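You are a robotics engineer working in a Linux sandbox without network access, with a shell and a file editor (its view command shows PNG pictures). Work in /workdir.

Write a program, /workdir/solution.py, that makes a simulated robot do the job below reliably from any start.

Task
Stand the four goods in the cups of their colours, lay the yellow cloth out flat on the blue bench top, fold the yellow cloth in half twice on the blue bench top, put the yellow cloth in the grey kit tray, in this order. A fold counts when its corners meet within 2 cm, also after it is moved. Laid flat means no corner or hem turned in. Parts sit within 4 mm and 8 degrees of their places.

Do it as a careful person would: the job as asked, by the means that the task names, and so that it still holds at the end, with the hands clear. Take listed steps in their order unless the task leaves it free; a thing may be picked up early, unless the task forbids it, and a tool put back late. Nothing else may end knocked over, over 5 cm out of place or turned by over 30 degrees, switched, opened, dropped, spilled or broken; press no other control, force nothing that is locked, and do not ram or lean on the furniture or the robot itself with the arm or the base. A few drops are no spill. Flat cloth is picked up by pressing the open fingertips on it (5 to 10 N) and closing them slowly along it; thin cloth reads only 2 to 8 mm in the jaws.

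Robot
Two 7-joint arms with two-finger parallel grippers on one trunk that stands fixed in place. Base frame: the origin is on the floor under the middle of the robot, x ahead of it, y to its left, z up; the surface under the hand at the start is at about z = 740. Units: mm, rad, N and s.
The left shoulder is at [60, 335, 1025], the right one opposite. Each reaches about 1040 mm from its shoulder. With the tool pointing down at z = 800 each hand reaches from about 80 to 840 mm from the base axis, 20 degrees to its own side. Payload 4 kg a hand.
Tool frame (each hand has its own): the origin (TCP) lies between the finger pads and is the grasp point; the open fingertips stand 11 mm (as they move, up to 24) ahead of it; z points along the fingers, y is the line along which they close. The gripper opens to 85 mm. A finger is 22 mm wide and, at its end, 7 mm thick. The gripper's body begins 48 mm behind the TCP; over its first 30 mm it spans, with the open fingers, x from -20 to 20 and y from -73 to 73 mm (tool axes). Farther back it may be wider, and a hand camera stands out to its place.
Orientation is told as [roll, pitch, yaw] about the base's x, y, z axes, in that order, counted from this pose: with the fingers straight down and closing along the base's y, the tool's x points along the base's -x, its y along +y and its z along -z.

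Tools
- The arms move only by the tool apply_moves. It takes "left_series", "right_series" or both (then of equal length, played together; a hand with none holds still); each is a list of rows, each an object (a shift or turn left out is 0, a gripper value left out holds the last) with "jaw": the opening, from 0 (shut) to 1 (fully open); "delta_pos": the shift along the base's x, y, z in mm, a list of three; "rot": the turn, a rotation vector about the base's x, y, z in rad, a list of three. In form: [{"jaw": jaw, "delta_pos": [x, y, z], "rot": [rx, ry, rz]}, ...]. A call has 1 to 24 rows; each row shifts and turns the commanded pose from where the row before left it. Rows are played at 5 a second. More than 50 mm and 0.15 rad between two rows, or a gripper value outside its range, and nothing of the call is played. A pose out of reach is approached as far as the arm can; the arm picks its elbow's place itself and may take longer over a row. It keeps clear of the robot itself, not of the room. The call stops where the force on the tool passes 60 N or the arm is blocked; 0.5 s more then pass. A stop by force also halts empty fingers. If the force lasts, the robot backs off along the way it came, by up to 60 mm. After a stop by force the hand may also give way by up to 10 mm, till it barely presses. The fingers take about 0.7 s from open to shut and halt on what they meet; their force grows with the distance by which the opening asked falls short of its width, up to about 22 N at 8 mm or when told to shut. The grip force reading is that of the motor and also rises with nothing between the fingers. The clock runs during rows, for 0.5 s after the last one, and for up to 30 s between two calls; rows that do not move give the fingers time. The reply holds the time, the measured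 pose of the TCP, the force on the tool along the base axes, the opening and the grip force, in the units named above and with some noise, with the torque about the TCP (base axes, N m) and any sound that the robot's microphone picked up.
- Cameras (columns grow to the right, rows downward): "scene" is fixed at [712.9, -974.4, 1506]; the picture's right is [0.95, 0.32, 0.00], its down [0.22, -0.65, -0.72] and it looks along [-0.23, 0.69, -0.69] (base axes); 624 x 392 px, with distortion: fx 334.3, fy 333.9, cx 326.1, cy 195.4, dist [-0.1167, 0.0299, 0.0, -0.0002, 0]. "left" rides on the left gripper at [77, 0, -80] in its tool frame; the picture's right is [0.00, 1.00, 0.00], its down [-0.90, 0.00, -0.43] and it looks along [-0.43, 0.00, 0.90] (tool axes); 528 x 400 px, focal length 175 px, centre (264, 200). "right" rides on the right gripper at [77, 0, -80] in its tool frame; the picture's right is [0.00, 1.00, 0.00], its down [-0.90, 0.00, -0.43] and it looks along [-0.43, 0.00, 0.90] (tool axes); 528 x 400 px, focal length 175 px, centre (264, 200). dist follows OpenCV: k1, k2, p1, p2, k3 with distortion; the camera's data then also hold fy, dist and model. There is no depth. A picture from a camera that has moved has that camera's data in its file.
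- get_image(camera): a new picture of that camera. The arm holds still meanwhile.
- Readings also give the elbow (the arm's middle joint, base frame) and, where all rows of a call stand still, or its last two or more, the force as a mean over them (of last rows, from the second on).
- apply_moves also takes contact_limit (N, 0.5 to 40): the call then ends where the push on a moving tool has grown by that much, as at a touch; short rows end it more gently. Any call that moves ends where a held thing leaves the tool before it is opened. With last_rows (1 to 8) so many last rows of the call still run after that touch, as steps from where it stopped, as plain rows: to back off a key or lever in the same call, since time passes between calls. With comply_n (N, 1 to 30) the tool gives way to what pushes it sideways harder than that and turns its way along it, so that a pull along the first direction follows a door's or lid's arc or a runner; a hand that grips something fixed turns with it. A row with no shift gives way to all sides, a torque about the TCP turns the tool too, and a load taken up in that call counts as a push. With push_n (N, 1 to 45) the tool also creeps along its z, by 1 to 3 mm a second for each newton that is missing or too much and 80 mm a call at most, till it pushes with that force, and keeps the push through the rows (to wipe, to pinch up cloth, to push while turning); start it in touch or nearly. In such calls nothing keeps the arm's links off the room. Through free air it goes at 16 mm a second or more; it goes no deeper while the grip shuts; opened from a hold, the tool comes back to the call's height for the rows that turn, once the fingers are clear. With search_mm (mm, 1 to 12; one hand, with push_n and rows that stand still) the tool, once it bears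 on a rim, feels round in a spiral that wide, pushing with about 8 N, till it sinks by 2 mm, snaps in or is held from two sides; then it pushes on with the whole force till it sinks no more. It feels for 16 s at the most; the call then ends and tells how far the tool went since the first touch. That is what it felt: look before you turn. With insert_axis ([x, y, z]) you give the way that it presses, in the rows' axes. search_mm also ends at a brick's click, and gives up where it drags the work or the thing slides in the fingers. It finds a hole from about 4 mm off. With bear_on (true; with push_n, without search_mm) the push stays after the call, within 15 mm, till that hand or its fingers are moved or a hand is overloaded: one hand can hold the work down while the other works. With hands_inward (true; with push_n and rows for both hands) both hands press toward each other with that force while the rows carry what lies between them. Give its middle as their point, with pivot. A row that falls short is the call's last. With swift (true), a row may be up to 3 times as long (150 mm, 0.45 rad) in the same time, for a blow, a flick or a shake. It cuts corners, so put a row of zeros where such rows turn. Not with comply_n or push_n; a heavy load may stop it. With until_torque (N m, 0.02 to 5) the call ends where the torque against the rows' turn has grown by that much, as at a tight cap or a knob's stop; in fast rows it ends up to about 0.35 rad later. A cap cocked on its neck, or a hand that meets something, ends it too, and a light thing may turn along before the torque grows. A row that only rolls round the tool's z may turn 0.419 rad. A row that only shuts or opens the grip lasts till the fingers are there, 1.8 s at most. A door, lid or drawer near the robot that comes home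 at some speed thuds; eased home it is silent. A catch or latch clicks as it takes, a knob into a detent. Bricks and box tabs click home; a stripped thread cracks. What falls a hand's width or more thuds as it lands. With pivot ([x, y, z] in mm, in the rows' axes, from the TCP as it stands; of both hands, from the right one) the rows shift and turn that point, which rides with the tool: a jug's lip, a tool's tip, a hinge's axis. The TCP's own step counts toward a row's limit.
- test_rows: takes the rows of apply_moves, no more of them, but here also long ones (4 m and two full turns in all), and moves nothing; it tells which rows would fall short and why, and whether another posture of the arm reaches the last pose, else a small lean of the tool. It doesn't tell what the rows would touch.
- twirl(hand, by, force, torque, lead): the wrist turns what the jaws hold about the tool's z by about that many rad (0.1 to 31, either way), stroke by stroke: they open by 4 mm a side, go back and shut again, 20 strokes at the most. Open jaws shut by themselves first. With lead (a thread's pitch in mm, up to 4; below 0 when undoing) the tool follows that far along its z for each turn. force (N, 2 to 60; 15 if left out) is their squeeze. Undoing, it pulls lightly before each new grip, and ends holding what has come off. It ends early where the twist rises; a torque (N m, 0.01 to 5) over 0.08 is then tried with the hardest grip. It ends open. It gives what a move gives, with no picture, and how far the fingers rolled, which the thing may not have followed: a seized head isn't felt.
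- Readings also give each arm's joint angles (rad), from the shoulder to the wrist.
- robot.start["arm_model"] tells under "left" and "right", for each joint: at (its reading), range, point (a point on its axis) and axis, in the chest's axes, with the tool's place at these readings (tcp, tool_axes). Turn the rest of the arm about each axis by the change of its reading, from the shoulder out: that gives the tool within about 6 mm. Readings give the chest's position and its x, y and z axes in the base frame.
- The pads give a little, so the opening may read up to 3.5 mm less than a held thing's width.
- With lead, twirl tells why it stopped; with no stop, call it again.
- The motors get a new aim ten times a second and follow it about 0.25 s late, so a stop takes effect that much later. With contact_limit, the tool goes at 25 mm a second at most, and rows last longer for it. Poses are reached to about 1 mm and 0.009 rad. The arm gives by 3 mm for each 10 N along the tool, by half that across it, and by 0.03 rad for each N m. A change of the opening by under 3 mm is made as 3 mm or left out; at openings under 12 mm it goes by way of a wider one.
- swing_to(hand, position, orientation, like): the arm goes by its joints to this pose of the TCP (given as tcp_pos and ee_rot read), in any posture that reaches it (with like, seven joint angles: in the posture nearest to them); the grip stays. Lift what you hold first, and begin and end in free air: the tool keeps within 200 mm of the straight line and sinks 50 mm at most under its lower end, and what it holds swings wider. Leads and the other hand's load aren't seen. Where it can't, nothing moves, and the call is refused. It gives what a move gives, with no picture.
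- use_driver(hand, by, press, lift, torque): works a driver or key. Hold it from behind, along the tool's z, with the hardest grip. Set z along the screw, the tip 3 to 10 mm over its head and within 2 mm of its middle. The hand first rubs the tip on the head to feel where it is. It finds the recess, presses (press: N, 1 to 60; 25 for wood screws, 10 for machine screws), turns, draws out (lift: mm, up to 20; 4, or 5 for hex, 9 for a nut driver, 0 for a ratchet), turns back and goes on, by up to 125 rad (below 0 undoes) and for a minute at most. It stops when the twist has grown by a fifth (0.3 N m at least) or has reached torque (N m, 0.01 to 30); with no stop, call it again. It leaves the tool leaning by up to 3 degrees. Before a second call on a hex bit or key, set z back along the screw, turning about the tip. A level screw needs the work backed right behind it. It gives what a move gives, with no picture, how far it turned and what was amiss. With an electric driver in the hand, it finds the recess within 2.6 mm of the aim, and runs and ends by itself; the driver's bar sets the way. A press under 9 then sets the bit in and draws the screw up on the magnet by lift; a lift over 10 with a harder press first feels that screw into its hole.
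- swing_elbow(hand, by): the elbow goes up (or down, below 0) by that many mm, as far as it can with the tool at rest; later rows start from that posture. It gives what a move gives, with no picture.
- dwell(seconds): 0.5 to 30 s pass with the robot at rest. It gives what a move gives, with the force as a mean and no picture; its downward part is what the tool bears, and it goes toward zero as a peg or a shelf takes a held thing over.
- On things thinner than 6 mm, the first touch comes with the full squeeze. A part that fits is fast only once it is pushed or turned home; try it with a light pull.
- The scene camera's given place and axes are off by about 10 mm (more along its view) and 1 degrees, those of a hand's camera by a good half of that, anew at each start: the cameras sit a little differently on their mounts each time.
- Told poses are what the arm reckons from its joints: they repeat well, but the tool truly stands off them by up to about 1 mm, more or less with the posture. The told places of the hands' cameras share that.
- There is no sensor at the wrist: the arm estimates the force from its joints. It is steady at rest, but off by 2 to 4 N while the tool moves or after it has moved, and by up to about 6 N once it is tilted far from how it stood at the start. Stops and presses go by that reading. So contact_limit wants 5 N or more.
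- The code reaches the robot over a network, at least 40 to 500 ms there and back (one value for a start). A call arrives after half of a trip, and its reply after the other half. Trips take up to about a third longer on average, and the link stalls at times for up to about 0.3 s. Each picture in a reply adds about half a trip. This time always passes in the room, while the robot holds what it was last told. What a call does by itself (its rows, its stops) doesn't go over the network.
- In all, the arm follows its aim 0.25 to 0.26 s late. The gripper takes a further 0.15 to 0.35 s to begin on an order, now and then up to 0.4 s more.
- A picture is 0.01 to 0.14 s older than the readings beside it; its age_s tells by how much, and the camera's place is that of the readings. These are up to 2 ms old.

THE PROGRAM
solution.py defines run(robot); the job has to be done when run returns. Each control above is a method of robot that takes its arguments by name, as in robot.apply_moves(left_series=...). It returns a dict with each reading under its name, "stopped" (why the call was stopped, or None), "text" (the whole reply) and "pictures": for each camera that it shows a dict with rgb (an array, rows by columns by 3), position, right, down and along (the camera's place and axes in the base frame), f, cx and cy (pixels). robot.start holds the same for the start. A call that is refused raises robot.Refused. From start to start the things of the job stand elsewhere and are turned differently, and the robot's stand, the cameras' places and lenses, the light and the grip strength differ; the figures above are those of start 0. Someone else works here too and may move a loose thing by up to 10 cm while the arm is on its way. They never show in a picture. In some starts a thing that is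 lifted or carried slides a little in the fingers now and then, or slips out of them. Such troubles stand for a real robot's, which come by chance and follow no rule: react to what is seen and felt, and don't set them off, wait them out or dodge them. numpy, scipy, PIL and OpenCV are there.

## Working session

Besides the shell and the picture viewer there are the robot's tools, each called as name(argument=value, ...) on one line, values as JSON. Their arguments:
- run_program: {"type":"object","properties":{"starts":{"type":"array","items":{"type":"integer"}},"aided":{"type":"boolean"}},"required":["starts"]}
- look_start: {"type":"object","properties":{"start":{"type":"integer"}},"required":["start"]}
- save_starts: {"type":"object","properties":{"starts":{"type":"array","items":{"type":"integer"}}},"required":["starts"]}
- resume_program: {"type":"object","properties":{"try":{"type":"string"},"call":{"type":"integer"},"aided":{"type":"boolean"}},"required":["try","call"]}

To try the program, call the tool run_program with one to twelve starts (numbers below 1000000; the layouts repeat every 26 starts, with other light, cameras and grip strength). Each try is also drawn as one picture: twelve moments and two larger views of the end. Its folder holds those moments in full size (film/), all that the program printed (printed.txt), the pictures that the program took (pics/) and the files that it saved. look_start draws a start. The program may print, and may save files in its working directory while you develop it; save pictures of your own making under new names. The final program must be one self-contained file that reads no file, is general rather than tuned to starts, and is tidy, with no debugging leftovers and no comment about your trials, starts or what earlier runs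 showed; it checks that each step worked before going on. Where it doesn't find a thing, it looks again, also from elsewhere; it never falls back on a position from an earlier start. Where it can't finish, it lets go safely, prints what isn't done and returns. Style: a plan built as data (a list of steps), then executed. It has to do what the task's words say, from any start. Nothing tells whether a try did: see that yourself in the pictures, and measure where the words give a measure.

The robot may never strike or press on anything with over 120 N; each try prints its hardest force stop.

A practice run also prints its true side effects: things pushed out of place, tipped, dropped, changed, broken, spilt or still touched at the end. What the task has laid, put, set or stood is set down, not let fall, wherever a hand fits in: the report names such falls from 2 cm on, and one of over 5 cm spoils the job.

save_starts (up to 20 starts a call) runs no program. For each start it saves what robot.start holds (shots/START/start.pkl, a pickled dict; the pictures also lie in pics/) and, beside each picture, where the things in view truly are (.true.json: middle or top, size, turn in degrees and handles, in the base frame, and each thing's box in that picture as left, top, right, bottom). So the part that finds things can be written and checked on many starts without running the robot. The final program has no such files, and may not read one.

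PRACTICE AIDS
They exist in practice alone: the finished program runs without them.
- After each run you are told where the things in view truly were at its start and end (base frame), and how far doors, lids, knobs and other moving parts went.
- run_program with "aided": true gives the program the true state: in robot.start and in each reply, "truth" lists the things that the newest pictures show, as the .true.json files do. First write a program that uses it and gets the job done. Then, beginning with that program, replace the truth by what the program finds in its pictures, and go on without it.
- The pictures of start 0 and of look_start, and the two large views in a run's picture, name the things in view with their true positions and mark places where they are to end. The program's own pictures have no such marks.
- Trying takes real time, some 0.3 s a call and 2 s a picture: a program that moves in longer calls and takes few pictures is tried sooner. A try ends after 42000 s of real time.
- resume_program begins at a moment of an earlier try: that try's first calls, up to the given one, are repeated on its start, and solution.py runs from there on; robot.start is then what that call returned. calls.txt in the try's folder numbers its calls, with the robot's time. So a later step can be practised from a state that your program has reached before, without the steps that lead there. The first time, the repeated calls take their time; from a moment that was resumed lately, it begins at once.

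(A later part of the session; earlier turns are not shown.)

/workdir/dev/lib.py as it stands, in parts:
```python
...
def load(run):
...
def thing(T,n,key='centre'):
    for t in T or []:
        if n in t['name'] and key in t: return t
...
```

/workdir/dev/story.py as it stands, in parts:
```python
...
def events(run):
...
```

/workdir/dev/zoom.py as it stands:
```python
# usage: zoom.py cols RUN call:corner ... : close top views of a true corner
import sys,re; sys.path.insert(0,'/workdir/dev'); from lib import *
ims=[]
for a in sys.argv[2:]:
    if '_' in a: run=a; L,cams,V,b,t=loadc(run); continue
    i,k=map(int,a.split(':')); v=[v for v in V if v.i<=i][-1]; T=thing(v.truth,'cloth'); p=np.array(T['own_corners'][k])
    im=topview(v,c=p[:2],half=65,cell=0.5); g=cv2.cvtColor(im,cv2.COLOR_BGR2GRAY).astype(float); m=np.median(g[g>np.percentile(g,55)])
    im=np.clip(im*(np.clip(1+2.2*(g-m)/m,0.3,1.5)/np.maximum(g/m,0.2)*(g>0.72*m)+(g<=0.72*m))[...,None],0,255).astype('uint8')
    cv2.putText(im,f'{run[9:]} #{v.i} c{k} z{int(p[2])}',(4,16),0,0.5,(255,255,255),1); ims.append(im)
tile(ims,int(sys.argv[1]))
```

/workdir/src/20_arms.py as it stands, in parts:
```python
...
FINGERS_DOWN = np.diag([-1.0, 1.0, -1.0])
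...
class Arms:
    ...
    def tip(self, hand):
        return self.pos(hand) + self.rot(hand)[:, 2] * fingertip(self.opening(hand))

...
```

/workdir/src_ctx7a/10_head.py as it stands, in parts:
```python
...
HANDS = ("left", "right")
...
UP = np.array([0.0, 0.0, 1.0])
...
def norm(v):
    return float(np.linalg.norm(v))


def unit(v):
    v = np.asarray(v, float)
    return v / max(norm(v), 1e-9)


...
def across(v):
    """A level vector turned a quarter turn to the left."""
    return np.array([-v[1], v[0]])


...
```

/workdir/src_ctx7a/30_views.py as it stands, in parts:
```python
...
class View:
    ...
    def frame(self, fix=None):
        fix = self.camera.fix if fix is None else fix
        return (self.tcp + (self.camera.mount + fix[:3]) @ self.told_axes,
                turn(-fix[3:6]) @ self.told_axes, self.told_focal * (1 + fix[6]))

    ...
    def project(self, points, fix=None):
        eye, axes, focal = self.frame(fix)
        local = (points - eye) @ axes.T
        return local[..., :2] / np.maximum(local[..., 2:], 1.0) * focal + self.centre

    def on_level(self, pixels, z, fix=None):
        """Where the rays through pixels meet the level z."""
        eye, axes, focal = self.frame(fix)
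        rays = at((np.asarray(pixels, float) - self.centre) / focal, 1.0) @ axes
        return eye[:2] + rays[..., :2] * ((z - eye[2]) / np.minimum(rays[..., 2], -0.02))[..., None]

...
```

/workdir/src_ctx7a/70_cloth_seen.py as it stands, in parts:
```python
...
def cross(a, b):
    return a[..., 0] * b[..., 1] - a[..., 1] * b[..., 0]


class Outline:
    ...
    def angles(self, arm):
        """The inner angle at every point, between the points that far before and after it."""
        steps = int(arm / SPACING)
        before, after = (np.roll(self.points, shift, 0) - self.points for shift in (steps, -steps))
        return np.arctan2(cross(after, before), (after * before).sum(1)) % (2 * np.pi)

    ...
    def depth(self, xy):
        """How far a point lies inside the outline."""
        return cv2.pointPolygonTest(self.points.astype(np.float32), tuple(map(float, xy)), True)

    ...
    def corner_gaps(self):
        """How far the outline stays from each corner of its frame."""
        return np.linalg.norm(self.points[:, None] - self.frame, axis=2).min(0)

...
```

```bash
cd /workdir && cat > dev/t_tilt.py <<'EOF'
import sys,re,glob; sys.path.insert(0,'/workdir/dev'); from lib import *
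from story import events
for d in sorted(glob.glob(f'/workdir/runs/{sys.argv[1]}_start*')):
    run=os.path.basename(d); E=events(run); L=pickle.load(open(d+'/log.pkl','rb'))
    for i,e in enumerate(E):
        if e['label']!='folded' or 'grips' not in e or e['o'].spread<0.4: continue
        before=E[i-1]['c']; c=e['c']; g=e['grips']
        n=[k for k in range(E[i-1]['v'].i,e['v'].i) if 'push_n' in L[k][2]][0]; r=L[n][1]; r0=L[n-1][1]
        for h in HANDS:
            p=np.array(g[h][:2]); R=Rotation.from_euler('xyz',r[h+'_ee_rot']).as_matrix()@FINGERS_DOWN; y=R[:,1]*np.sign(R[0,1])
            R0=Rotation.from_euler('xyz',r0[h+'_ee_rot']).as_matrix()@FINGERS_DOWN; y0=R0[:,1]*np.sign(R0[0,1])
            ks=np.argsort(np.linalg.norm(before[:,:2]-p,axis=1))[:2]; ks=ks[np.argsort(before[ks,:2]@y[:2])]
            aim=-(before[ks,:2]-p)@y[:2]; off=(c[ks[0],:2]-c[ks[1],:2])@e['d']
            x=np.cross(y,UP)
            print(run[9:],h[0],'far half longer by %4.0f'%off,'aimed %4.0f'%(-aim.sum()),'far finger higher: before %.4f after %.4f'%(y0[2],y[2]),'slant %.2f'%np.arccos(-R[2,2]),'torque %5.2f -> %5.2f'%(np.array(r0[h+'_torque'])@x,np.array(r[h+'_torque'])@x),
                  'F %4.1f -> %4.1f'%(np.array(r0[h+'_contact_force'])@y,np.array(r[h+'_contact_force'])@y),'Fz %4.1f -> %4.1f'%(r0[h+'_contact_force'][2],r[h+'_contact_force'][2]),'moved %4.1f'%((np.array(r[h+'_tcp_pos'])[:2]-p)@y[:2]),'yaw %.1f'%g[h][2], 'dir %d'%np.sign(e['d'][1]))
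EOF
python dev/t_tilt.py 026
```

```text
52 l far half longer by  -14 aimed    1 far finger higher: before 0.0000 after 0.0040 slant 0.01 torque  0.18 -> -0.05 F -1.6 ->  0.0 Fz  0.7 ->  7.5 moved  2.5 yaw -1.6 dir -1
52 r far half longer by   25 aimed    0 far finger higher: before -0.0040 after 0.0070 slant 0.01 torque -0.01 ->  0.08 F -1.1 -> -2.3 Fz -1.2 ->  6.0 moved  0.9 yaw 4.7 dir -1
54 l far half longer by   17 aimed   -0 far finger higher: before -0.0020 after 0.0050 slant 0.01 torque -0.06 -> -0.18 F  1.0 -> -0.5 Fz  0.5 ->  7.0 moved -0.5 yaw -1.5 dir 1
54 r far half longer by    1 aimed   -3 far finger higher: before -0.0030 after 0.0020 slant 0.00 torque  0.14 ->  0.03 F -1.5 -> -0.2 Fz  1.8 ->  7.0 moved  0.9 yaw 4.7 dir 1
55 l far half longer by    3 aimed    6 far finger higher: before 0.0000 after 0.0080 slant 0.01 torque  0.22 ->  0.17 F -0.8 -> -0.3 Fz  1.0 ->  7.5 moved  1.4 yaw -1.6 dir 1
55 r far half longer by   16 aimed    9 far finger higher: before 0.0000 after 0.0070 slant 0.01 torque  0.19 ->  0.09 F -1.0 -> -1.7 Fz -0.1 ->  7.2 moved  1.7 yaw 4.7 dir 1
56 l far half longer by   17 aimed    6 far finger higher: before 0.0020 after 0.0070 slant 0.01 torque -0.29 -> -0.02 F  2.2 -> -0.0 Fz  1.5 ->  8.1 moved  0.6 yaw -1.6 dir 1
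56 r far half longer by    1 aimed   16 far finger higher: before 0.0020 after 0.0070 slant 0.01 torque -0.17 -> -0.28 F  0.4 -> -0.2 Fz  0.3 ->  8.1 moved  1.1 yaw 4.7 dir 1
57 l far half longer by   16 aimed   -3 far finger higher: before 0.0020 after 0.0000 slant 0.00 torque  0.19 -> -0.31 F -2.0 -> -1.3 Fz  0.6 ->  7.1 moved  0.7 yaw -1.7 dir 1
57 r far half longer by   -1 aimed   -2 far finger higher: before -0.0040 after 0.0060 slant 0.01 torque  0.17 ->  0.42 F -1.0 -> -1.2 Fz  0.3 ->  6.2 moved  2.0 yaw 4.5 dir 1
60 l far half longer by    9 aimed    6 far finger higher: before 0.0000 after 0.0050 slant 0.01 torque  0.40 ->  0.11 F -0.3 -> -1.8 Fz  2.8 ->  6.0 moved  0.4 yaw -1.7 dir 1
60 r far half longer by   -5 aimed  -12 far finger higher: before -0.0020 after 0.0050 slant 0.01 torque  0.08 ->  0.07 F -0.3 -> -1.0 Fz  0.8 ->  8.1 moved  0.7 yaw 4.6 dir 1
61 l far half longer by   -6 aimed   -3 far finger higher: before -0.0020 after 0.0020 slant 0.00 torque  0.04 ->  0.15 F -0.6 -> -3.2 Fz  1.8 ->  7.2 moved  0.5 yaw -1.6 dir -1
61 r far half longer by   -2 aimed   15 far finger higher: before 0.0040 after 0.0050 slant 0.01 torque -0.20 -> -0.13 F  0.2 -> -0.3 Fz  0.8 ->  6.8 moved  0.9 yaw 4.7 dir -1
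62 l far half longer by    6 aimed   -4 far finger higher: before -0.0000 after 0.0030 slant 0.01 torque  0.04 -> -0.01 F  0.1 -> -1.3 Fz  0.5 ->  7.0 moved  0.6 yaw 1.4 dir 1
62 r far half longer by    4 aimed    4 far finger higher: before -0.0040 after -0.0030 slant 0.01 torque  0.11 -> -0.02 F -1.1 -> -0.1 Fz  3.2 ->  7.3 moved -0.2 yaw 4.5 dir 1
63 l far half longer by    1 aimed    1 far finger higher: before -0.0020 after 0.0050 slant 0.00 torque -0.56 -> -0.46 F  2.3 ->  1.6 Fz -1.6 ->  6.0 moved  1.0 yaw -1.6 dir 1
63 r far half longer by    5 aimed   -1 far finger higher: before 0.0020 after 0.0050 slant 0.01 torque  0.18 ->  0.22 F -0.8 -> -2.7 Fz  0.7 ->  7.2 moved  1.1 yaw 4.7 dir 1
```

```bash
cd /workdir && cat > dev/t_tr.py <<'EOF'
import sys,re,glob; sys.path.insert(0,'/workdir/dev'); from lib import *
L=pickle.load(open(f'/workdir/runs/{sys.argv[1]}/log.pkl','rb'))
for i in range(int(sys.argv[2]),int(sys.argv[3])):
    t=thing(L[i][1].get('truth'),'cloth','own_corners'); print(i,L[i][0],t and np.array(t['own_corners']).astype(int).tolist(), t and t['top_z'])
print(t)
EOF
python dev/t_tr.py 026_start54 156 166
```

```text
156 get_image [[357, -120, 741], [349, 194, 741], [665, 200, 741], [672, -104, 746]] 751.0
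157 apply_moves [[357, -120, 741], [349, 194, 741], [665, 200, 741], [672, -104, 746]] 751.0
158 apply_moves [[357, -120, 741], [349, 194, 741], [665, 200, 741], [672, -104, 746]] 751.0
159 apply_moves [[374, -117, 741], [374, 200, 741], [647, 205, 741], [658, -104, 746]] 762.0
160 apply_moves [[439, -151, 741], [739, -55, 755], [731, -58, 742], [447, -165, 743]] 898.0
161 apply_moves [[403, -45, 742], [695, 79, 742], [693, 61, 741], [401, -48, 747]] 761.0
162 apply_moves [[405, -40, 742], [694, 91, 742], [692, 72, 741], [403, -42, 747]] 754.0
163 apply_moves [[405, -40, 742], [694, 91, 742], [692, 72, 741], [403, -42, 747]] 754.0
164 apply_moves [[405, -40, 742], [694, 91, 742], [692, 72, 741], [403, -42, 747]] 754.0
165 get_image [[405, -40, 742], [694, 91, 742], [692, 72, 741], [403, -42, 747]] 754.0
{'name': 'yellow cloth', 'centre': [520.0, 88.0, 743.0], 'corners': [[692.0, 72.0, 741.0], [632.0, 218.0, 747.0], [344.0, 99.0, 752.0], [403.0, -42.0, 747.0]], 'top_z': 754.0, 'own_corners': [[405.0, -40.0, 742.0], [694.0, 91.0, 742.0], [692.0, 72.0, 741.0], [403.0, -42.0, 747.0]], 'lies_open': 0.51}
```

```bash
cd /workdir && cat > dev/t_stage.py <<'EOF'
import sys,re,glob; sys.path.insert(0,'/workdir/dev'); from lib import *
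from story import events
C=lambda e:np.array(thing(e[1].get('truth'),'cloth','own_corners')['own_corners'])
for which in (1,2):
  for d in sorted(glob.glob(f'/workdir/runs/{sys.argv[1]}_start*')):
    run=os.path.basename(d); E=events(run); L=pickle.load(open(d+'/log.pkl','rb'))
    for i,e in enumerate(E):
        if e['label']!='folded' or 'grips' not in e or (e['o'].spread<0.4)!=(which==2): continue
        before=E[i-1]['c']; g=e['grips']; Lp,Rp=np.array(g['left'][:2]),np.array(g['right'][:2]); line=unit(Lp-Rp); y=across(line); y=y*np.sign(y[0])
        n=[k for k in range(E[i-1]['v'].i,e['v'].i) if 'push_n' in L[k][2]][0]
        rel=[k for k in range(n+1,e['v'].i) if L[k][1].get('left_gripper_width',0)>30][0]
        c1=C(L[n]); c2=C(L[rel-1]); c3=e['c']
        for h in HANDS if which==1 else HANDS[:1]:
            p=np.array(L[n][1][h+'_tcp_pos'][:2]); 
            if which==1:
                ks=np.argsort(np.linalg.norm(before[:,:2]-p,axis=1))[:2]; ks=ks[np.argsort(before[ks,:2]@y)]
                sg=np.sign((c3[ks[0],:2]-c3[ks[1],:2])@e['d'])
                print(run[9:],h[0],'drawn in near %3.0f far %3.0f'%((c1[ks[0],:2]-before[ks[0],:2])@y,-(c1[ks[1],:2]-before[ks[1],:2])@y),'| far longer: pinched %3.0f'%((c1[ks,:2]-p).sum(0)@y),
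                  'laid %3.0f released %3.0f'%tuple((c[ks[0],:2]-c[ks[1],:2])@e['d'] for c in (c2,c3)),'| side: laid %3.0f released %3.0f'%tuple((c[ks[0],:2]-c[ks[1],:2])@across(e['d']) for c in (c2,c3)),'far is', 'top' if e['d'][1]>0 else 'bottom')
            else:
                h=min(HANDS,key=lambda h:norm(np.array(g[h][:2])-before[:,:2].mean(0))); p=np.array(L[n][1][h+'_tcp_pos'][:2])
                ks=np.argsort(before[:,:2]@y); 
                print(run[9:],h[0],'before',np.abs((before[ks,:2]-p)@y).round(),'pinched',np.abs((c1[ks,:2]-p)@y).round(),'laid',((np.array(L[rel-1][1][h+'_tcp_pos'][:2])-c2[ks,:2])@e['d']).round(),'released',((np.array(L[rel-1][1][h+'_tcp_pos'][:2])-c3[ks,:2])@e['d']).round(),'z0',before[ks,2]-740,e['jaws'])
EOF
python dev/t_stage.py 026
```

```text
52 l drawn in near  14 far  12 | far longer: pinched  -1 laid -14 released -14 | side: laid -10 released -10 far is bottom
52 r drawn in near  24 far  14 | far longer: pinched   9 laid  24 released  25 | side: laid -13 released -13 far is bottom
54 l drawn in near  25 far  18 | far longer: pinched   8 laid  16 released  17 | side: laid  -8 released  -8 far is top
54 r drawn in near  17 far  14 | far longer: pinched  -2 laid   2 released   1 | side: laid  -3 released  -3 far is top
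55 l drawn in near  15 far  15 | far longer: pinched   3 laid   2 released   3 | side: laid   3 released   3 far is top
55 r drawn in near  26 far  20 | far longer: pinched  11 laid  15 released  16 | side: laid   2 released   2 far is top
56 l drawn in near  24 far  16 | far longer: pinched  13 laid  16 released  17 | side: laid  -8 released  -7 far is top
56 r drawn in near  18 far  12 | far longer: pinched  20 laid   2 released   1 | side: laid  -5 released  -5 far is top
57 l drawn in near  23 far  12 | far longer: pinched   7 laid  16 released  16 | side: laid -10 released -10 far is top
57 r drawn in near  24 far  22 | far longer: pinched  -5 laid  -2 released  -1 | side: laid  -6 released  -6 far is top
60 l drawn in near  14 far  15 | far longer: pinched   4 laid   9 released   9 | side: laid   1 released   0 far is top
60 r drawn in near  21 far  16 | far longer: pinched  -8 laid  -5 released  -5 | side: laid   8 released   7 far is top
61 l drawn in near  21 far  14 | far longer: pinched   3 laid  -6 released  -6 | side: laid  -1 released  -1 far is bottom
61 r drawn in near  15 far  18 | far longer: pinched  11 laid  -2 released  -2 | side: laid   7 released   7 far is bottom
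62 l drawn in near  18 far  14 | far longer: pinched  -1 laid   6 released   6 | side: laid  -2 released  -2 far is top
62 r drawn in near  16 far  14 | far longer: pinched   6 laid   4 released   4 | side: laid  -3 released  -1 far is top
63 l drawn in near  16 far  14 | far longer: pinched   1 laid   1 released   1 | side: laid  -4 released  -5 far is top
63 r drawn in near  24 far  19 | far longer: pinched   1 laid   5 released   5 | side: laid  -5 released  -5 far is top
52 l before [166. 153. 151. 161.] pinched [131. 119. 113. 122.] laid [116. 113. 119. 125.] released [105. 102. 108. 115.] z0 [ 2.  1. 10. 17.] [4.7, 4.3]
54 r before [159. 156. 151. 161.] pinched [117. 117. 114. 129.] laid [106. 113. 118. 132.] released [ 97. 103. 105. 121.] z0 [7. 2. 1. 2.] [6.8, 4.8]
55 r before [161. 158. 155. 158.] pinched [121. 117. 114. 116.] laid [116. 104. 115. 117.] released [110.  98. 110. 111.] z0 [1. 2. 1. 2.] [4.4, 4.8]
56 r before [159. 155. 152. 159.] pinched [114. 114. 115. 127.] laid [102. 114. 118. 129.] released [ 94. 105. 108. 120.] z0 [6. 1. 5. 6.] [4.0, 4.8]
57 r before [162. 156. 150. 161.] pinched [122. 120. 117. 131.] laid [112. 126. 119. 130.] released [111. 125. 118. 129.] z0 [1. 1. 1. 4.] [4.5, 8.0]
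60 r before [160. 153. 155. 155.] pinched [126. 113. 126. 121.] laid [122.  87. 123. 116.] released [117.  82. 118. 111.] z0 [ 2. 15.  1. 10.] [3.6, 5.9]
61 l before [158. 151. 159. 160.] pinched [122. 115. 116. 119.] laid [122.  97. 113. 118.] released [119.  95. 110. 116.] z0 [3. 3. 4. 2.] [4.8, 3.2]
62 r before [159. 157. 155. 157.] pinched [122. 120. 122. 128.] laid [ 98. 106. 116. 131.] released [ 92. 100. 110. 124.] z0 [12.  1.  6.  1.] [8.4, 8.0]
63 r before [159. 155. 153. 158.] pinched [119. 114. 118. 126.] laid [100. 114. 113. 126.] released [ 94. 109. 106. 120.] z0 [8. 1. 6. 2.] [5.2, 6.0]
```

```bash
cd /workdir && cat > dev/t_catch.py <<'EOF'
import sys,re,glob; sys.path.insert(0,'/workdir/dev'); from lib import *
from story import events
C=lambda e:np.array(thing(e[1].get('truth'),'cloth','own_corners')['own_corners'])
rows=[]
for d in sorted(glob.glob(f'/workdir/runs/{sys.argv[1]}_start*')):
    run=os.path.basename(d); E=events(run); L=pickle.load(open(d+'/log.pkl','rb'))
    for i,e in enumerate(E):
        if e['label']!='folded' or 'grips' not in e or e['o'].spread<0.4: continue
        before=E[i-1]['c']; g=e['grips']; Lp,Rp=np.array(g['left'][:2]),np.array(g['right'][:2]); line=unit(Lp-Rp); y=across(line); y=y*np.sign(y[0])
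        n=[k for k in range(E[i-1]['v'].i,e['v'].i) if 'push_n' in L[k][2]][0]
        c1=C(L[n]); hang=C(L[n+1])
        for h in HANDS:
            p0=np.array(L[n-1][1][h+'_tcp_pos'][:2]); p=np.array(L[n][1][h+'_tcp_pos'][:2]); 
            ks=np.argsort(np.linalg.norm(before[:,:2]-p,axis=1))[:2]; ks=ks[np.argsort(before[ks,:2]@y)]
            print(run[9:],h[0],'before',np.abs((before[ks,:2]-p0)@y).round(),'z',before[ks,2]-740,'pinched',np.abs((c1[ks,:2]-p)@y).round(),'z',c1[ks,2]-740,'hanging',np.linalg.norm(hang[ks]-L[n+1][1][h+'_tcp_pos'],axis=1).round()-24,'z',hang[ks,2]-740, 'top',thing(L[n][1]['truth'],'cloth')['top_z']-740)
EOF
python dev/t_catch.py 026
```

```text
52 l before [154. 155.] z [1. 1.] pinched [142. 141.] z [1. 1.] hanging [142. 136.] z [2. 8.] top 16.0
52 r before [156. 155.] z [1. 3.] pinched [132. 141.] z [1. 3.] hanging [134. 147.] z [13.  3.] top 16.0
54 l before [158. 159.] z [1. 1.] pinched [132. 141.] z [1. 1.] hanging [131. 143.] z [15.  2.] top 22.0
54 r before [159. 157.] z [1. 6.] pinched [143. 141.] z [1. 6.] hanging [146. 143.] z [1. 3.] top 22.0
55 l before [154. 158.] z [1. 1.] pinched [139. 143.] z [1. 2.] hanging [139. 141.] z [5. 3.] top 23.0
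55 r before [153. 161.] z [7. 1.] pinched [128. 140.] z [7. 1.] hanging [140. 144.] z [4. 1.] top 23.0
56 l before [153. 160.] z [2. 4.] pinched [130. 143.] z [1. 3.] hanging [129. 140.] z [17.  5.] top 27.0
56 r before [141. 158.] z [26.  1.] pinched [125. 145.] z [27.  1.] hanging [129. 143.] z [19.  1.] top 27.0
57 l before [156. 153.] z [1. 1.] pinched [133. 140.] z [1. 1.] hanging [129. 135.] z [19. 12.] top 19.0
57 r before [157. 155.] z [2. 1.] pinched [136. 131.] z [2. 1.] hanging [143. 137.] z [3. 8.] top 19.0
60 l before [154. 159.] z [6. 1.] pinched [139. 144.] z [7. 1.] hanging [141. 140.] z [6. 7.] top 18.0
60 r before [157. 146.] z [ 4. 11.] pinched [137. 129.] z [ 1. 11.] hanging [142. 138.] z [6. 7.] top 18.0
61 l before [158. 156.] z [1. 3.] pinched [138. 141.] z [1. 2.] hanging [143. 142.] z [3. 5.] top 22.0
61 r before [143. 159.] z [1. 5.] pinched [129. 140.] z [1. 4.] hanging [135. 142.] z [10.  6.] top 22.0
62 l before [160. 155.] z [7. 1.] pinched [142. 142.] z [7. 1.] hanging [145. 145.] z [2. 1.] top 16.0
62 r before [153. 157.] z [10.  2.] pinched [137. 143.] z [10.  1.] hanging [141. 144.] z [5. 2.] top 16.0
63 l before [157. 158.] z [11.  1.] pinched [142. 143.] z [11.  2.] hanging [139. 139.] z [6. 5.] top 21.0
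63 r before [157. 157.] z [3. 3.] pinched [135. 136.] z [3. 2.] hanging [144. 143.] z [1. 1.] top 21.0
```

```bash
cd /workdir && cat > dev/t_blunt.py <<'EOF'
# per step: gap of the frame's corner nearest to each TRUE corner (and its height), with marks for held corners; side up
import sys,re,glob; sys.path.insert(0,'/workdir/dev'); from lib import *
from story import events
for run in sys.argv[1:]:
    E=events(run); print(run)
    for i,e in enumerate(E):
        if e['label']!='seen' or not e['o'] or e['o'].spread<0.74: continue
        o,c=e['o'],e['c']; s=''
        for k in range(4):
            j=np.linalg.norm(o.frame-c[k,:2],axis=1).argmin(); mark=' '
            prev=E[i-1]['c']
            if 'grips' in e and any(np.linalg.norm(prev[:,:2]-g[:2],axis=1).argmin()==k for g in e['grips'].values()): mark='H'
            if 'ways' in e and any(np.linalg.norm(prev[:,:2]-w[0],axis=1).argmin()==k for w in e['ways']): mark='>'
            s+=' |%s%3.0f/%3.0f z%-2.0f'%(mark,o.corner_gaps[j],norm(o.frame[j]-c[k,:2]),c[k,2]-740)
        up=np.sign(cross(c[1,:2]-c[0,:2],c[2,:2]-c[1,:2]))
        print('  #%3d %-8s %3.0f %+d'%(e['v'].i,e['kind'][:8],o.spread*100,up),s)
EOF
python dev/t_blunt.py 026_start53 026_start59 026_start56 026_start62
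```

```text
026_start53
  #150 edge      94 +1  |   7/  7 z9  |   7/  3 z1  |H  9/  7 z1  |H 26/ 35 z8 
  #158 b         95 +1  |   5/  5 z9  |   7/  2 z1  |   9/  7 z2  |> 31/ 39 z8 
  #173 tow       99 +1  |   5/  4 z8  |>  3/  2 z1  |>  3/  2 z2  |  20/ 26 z11
  #181 turn      84 -1  |H  1/ 34 z9  |H 13/ 57 z3  |   5/  4 z4  |  20/ 27 z1 
  #189 b         85 -1  |   1/ 35 z9  |  14/ 58 z3  |   5/  3 z4  |> 21/ 27 z1 
  #197 edge      94 -1  |  11/ 14 z4  |   7/  5 z1  |H  6/ 11 z13 |H 25/ 42 z7 
  #205 b         94 -1  |> 12/ 13 z2  |   6/  4 z1  |   6/ 11 z13 |  24/ 42 z7 
  #212 tow       97 -1  |>  7/  8 z2  |>  6/  4 z1  |   6/  9 z12 |  22/ 37 z6 
  #220 b         97 -1  |   6/  7 z1  |   5/  3 z1  |   6/ 10 z13 |> 31/ 45 z8 
  #228 edge      93 -1  |H  7/ 11 z2  |H 13/ 14 z1  |  10/  6 z1  |  18/ 21 z1 
  #236 b         93 -1  |   7/ 10 z2  |  14/ 15 z1  |  10/  7 z1  |> 21/ 28 z1 
  #244 turn      84 +1  |   3/  1 z3  |  10/  8 z1  |H  5/ 54 z2  |H 34/ 78 z2 
  #252 b         84 +1  |   4/  3 z2  |>  8/  4 z1  |   6/ 54 z2  |  35/ 79 z2 
  #260 edge      96 +1  |H  5/  8 z3  |H  7/  3 z2  |   5/  2 z2  |  20/ 23 z10
  #268 b         98 +1  |   3/  4 z5  |   7/  3 z2  |   3/  2 z2  |> 25/ 29 z10
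  #276 turn      81 -1  |   7/  4 z1  |   9/  8 z1  |H  7/ 38 z8  |H  1/ 31 z11
  #284 edge      94 -1  |H  6/  7 z1  |H 19/ 23 z1  |   9/  7 z6  |  28/ 34 z1 
  #292 b         96 -1  |   6/  7 z1  |  18/ 17 z1  |   7/  5 z6  |> 28/ 34 z1 
  #300 turn      75 +1  |   7/  5 z1  |H  8/ 55 z8  |H  3/ 34 z8  |  24/ 27 z14
  #308 edge      93 +1  |H 10/  9 z1  |  21/ 17 z1  |   9/  5 z1  |H 37/ 38 z1 
  #316 b         98 +1  |   5/  3 z3  |>  6/  3 z1  |   7/  4 z1  |  23/ 24 z8 
  #323 tow       99 +1  |>  3/  2 z3  |>  5/  3 z1  |   9/  4 z-1 |  17/ 20 z12
  #333 b         99 +1  |   3/  1 z2  |   6/  3 z1  |   6/  4 z1  |> 21/ 22 z8 
  #341 turn      80 -1  |  12/ 10 z1  |H  1/ 17 z8  |H  1/ 44 z3  |  22/ 23 z1 
  #349 b         81 -1  |> 10/  6 z1  |   1/ 17 z8  |   2/ 44 z3  |  22/ 22 z1 
026_start59
  #244 edge      90 +1  |   4/  4 z1  |  29/ 45 z1  |H  1/  6 z3  |H  2/  4 z10
  #252 b         93 +1  |   4/  4 z1  |> 27/ 43 z1  |   3/  2 z3  |   3/  3 z10
  #282 tow       96 +1  |>  3/  0 z1  |  23/ 40 z1  |   4/  4 z11 |>  2/  3 z10
  #290 turn      80 -1  |   5/  3 z6  |  19/ 34 z14 |H 12/ 68 z2  |H 24/ 51 z12
  #300 b         81 -1  |   4/  3 z6  |>  4/  7 z18 |  10/ 65 z2  |  22/ 50 z12
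  #308 edge      93 -1  |H  7/ 21 z1  |H 10/  7 z1  |   4/  1 z9  |  18/ 23 z1 
  #316 b         94 -1  |  10/ 25 z1  |   9/  7 z1  |   4/  2 z9  |> 15/ 24 z1 
026_start56
  #223 edge      87 +1  |   4/  5 z11 |  10/ 55 z10 |H 15/ 32 z1  |H  8/  6 z1 
  #231 b         88 +1  |   3/  3 z11 |> 12/ 62 z9  |  19/ 44 z1  |   7/  6 z1 
  #242 tow       87 +1  |>  1/  1 z10 |> 13/ 59 z9  |  21/ 32 z1  |   8/  7 z1 
  #256 tow       96 +1  |>  0/  2 z10 |  25/ 35 z10 |  16/ 14 z1  |>  4/  1 z2 
  #264 turn      81 -1  |   5/  2 z1  |  19/ 18 z1  |H  3/ 36 z3  |H  4/ 46 z4 
  #272 b         82 -1  |   4/  1 z1  |> 10/  9 z1  |   3/ 38 z3  |   6/ 49 z3 
  #305 edge      78 -1  |H 25/ 52 z6  |H  5/  9 z1  |   9/ 72 z2  |   7/  9 z8 
  #321 edge      89 -1  |H 18/ 49 z6  |  40/ 58 z1  |   9/  7 z1  |H 24/ 23 z1 
  #329 b         92 -1  |  21/ 49 z6  |  39/ 57 z1  |   9/  7 z1  |> 27/ 30 z1 
  #337 b         93 -1  |> 21/ 45 z7  |  37/ 55 z1  |   8/  7 z1  |  28/ 27 z1 
  #345 turn      78 +1  |H 13/ 49 z3  |  17/ 19 z1  |   6/  5 z8  |H 25/ 86 z2 
  #353 edge      93 +1  |  11/ 20 z27 |H 16/ 14 z1  |H  5/  7 z3  |  16/ 19 z11
  #361 b         98 +1  |   8/ 18 z27 |  16/ 15 z2  |   4/  4 z4  |>  9/  8 z2 
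  #368 tow       99 +1  |   8/ 18 z26 |  11/ 14 z2  |>  2/  3 z4  |>  7/  6 z2 
  #376 b         99 +1  |   7/ 16 z26 |>  4/  5 z1  |   2/  3 z4  |   7/  6 z2 
026_start62
  #102 edge      92 -1  |H 26/ 29 z1  |H 20/ 28 z1  |   6/  2 z1  |   9/  9 z10
  #114 b         94 -1  |>  7/  4 z1  |  21/ 28 z1  |   5/  2 z1  |   7/  9 z10
  #126 b         93 -1  |   8/  6 z1  |> 30/ 42 z1  |   2/  2 z1  |   6/  6 z10
  #136 edge      95 -1  |H  6/  4 z1  |  16/ 24 z1  |   4/  1 z1  |H 32/ 31 z1 
  #144 b         95 -1  |   4/  2 z1  |> 16/ 27 z1  |   3/  1 z1  |  33/ 31 z1 
  #153 tow       99 -1  |   4/  2 z1  |> 13/ 21 z1  |>  3/  0 z1  |  10/ 11 z10
  #167 turnMISS  98 -1  |   5/  5 z1  |H 11/ 19 z1  |H  4/  2 z1  |  11/ 13 z9 
  #181 b         98 -1  |   5/  5 z1  |> 10/ 18 z1  |   4/  2 z1  |  11/ 12 z9 
  #189 turn      85 +1  |   2/  1 z7  |  14/ 21 z8  |H 10/ 48 z3  |H 19/ 61 z3 
  #197 b         85 +1  |   3/  1 z7  |>  8/  8 z10 |  10/ 48 z3  |  18/ 60 z3 
  #205 edge      96 +1  |H  5/  5 z7  |H 23/ 23 z5  |   3/  2 z1  |  13/ 12 z4 
  #213 b         99 +1  |   5/  5 z7  |  11/ 12 z12 |   2/  1 z2  |>  8/  5 z1 
  #222 tow       99 +1  |   4/  4 z7  |  11/ 12 z12 |>  1/  1 z2  |>  7/  4 z1 
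  #230 b         99 +1  |   4/  4 z7  |>  7/  6 z10 |   1/  1 z2  |   6/  5 z1 
```

```bash
cd /workdir && python dev/zoom.py 6 026_start53 150:3 158:3 173:3 181:3 189:3 197:3 228:3 236:3 260:3 268:3 284:3 292:3 323:3 333:3 026_start62 144:1 153:1 189:1 197:1
```

```text
(no output)
```

View /workdir/view/a.png

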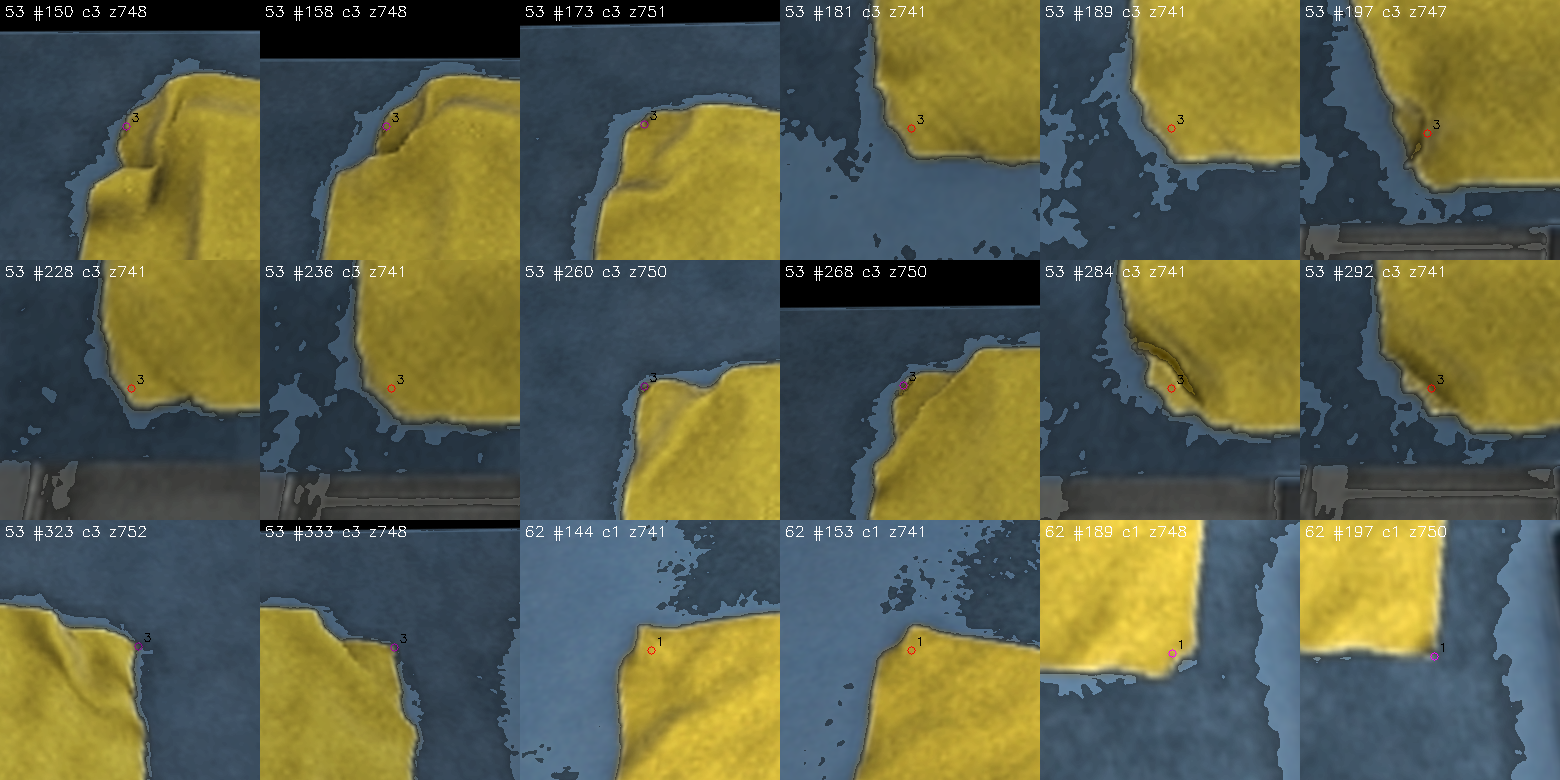

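```bash
cd /workdir
cat > dev/t_kind.py <<'EOF'
import sys,re,glob; sys.path.insert(0,'/workdir/dev'); from lib import *
from story import events
R=[]
for d in sorted(glob.glob('/workdir/runs/026_start*')):
    run=os.path.basename(d); E=events(run)
    for i,e in enumerate(E):
        if e['label']!='seen' or not e['o'] or e['o'].spread<0.87: continue
        o,c=e['o'],e['c']
        for j in range(4):
            g=o.corner_gaps[j]
            if not 9<g<40: continue
            k=np.linalg.norm(c[:,:2]-o.frame[j],axis=1).argmin(); out=unit(o.frame[j]-o.middle)
            ang=(o.angles(8.0)+o.angles(14.0))/2; dist=np.linalg.norm(o.points-o.frame[j],axis=1)
            near=np.flatnonzero(dist<g+12); t=near[ang[near].argmin()]
            q=e['v'].on_level(e['v'].project(c[k]),742)
            nxt=E[i+1] if i+1<len(E) else None; res=None
            if nxt and nxt['kind']=='b' and np.linalg.norm(c[:,:2]-nxt['ways'][0][0],axis=1).argmin()==k:
                res=np.linalg.norm(nxt['o'].frame-nxt['c'][k,:2],axis=1).min()
            R.append((np.degrees(ang[t]),norm(q-o.points[t]),o.depth(q),g,c[k,2]-740,norm(c[k,:2]-o.frame[j]),res,run[9:],e['v'].i))
R.sort(key=lambda r:r[0])
for lo,hi in ((0,90),(90,100),(100,110),(110,120),(120,130),(130,180)):
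    S=[r for r in R if lo<=r[0]<hi]; print(lo,hi,len(S),'tip exposed %d, flap on top %d, under %d'%(sum(r[1]<6 for r in S),sum(r[1]>=6 and r[4]>3 for r in S),sum(r[1]>=6 and r[4]<=3 for r in S)),
      '| brushed:',' '.join('%s%.0f>%.0f'%('X' if r[1]<6 else 'T' if r[4]>3 else 'U',r[5],r[6]) for r in S if r[6] is not None))
EOF
python dev/t_kind.py
```

```text
0 90 0 tip exposed 0, flap on top 0, under 0 | brushed: 
90 100 4 tip exposed 2, flap on top 0, under 2 | brushed: 
100 110 6 tip exposed 3, flap on top 0, under 3 | brushed: X8>4
110 120 32 tip exposed 20, flap on top 1, under 11 | brushed: X18>5 U23>30 T15>8 X14>13 X12>5 X23>24 X14>12 U23>2 U24>27
120 130 33 tip exposed 18, flap on top 3, under 12 | brushed: X20>22 X16>13 T37>45 U28>42 X19>8 U26>2 U43>34 X14>15 X17>3 T55>62
130 180 53 tip exposed 11, flap on top 15, under 27 | brushed: X23>29 X12>6 T49>45 T49>54 U21>28 U35>32 U19>18 X14>5 U34>34 U12>19 U45>43 X16>9 U29>4 T35>39
```

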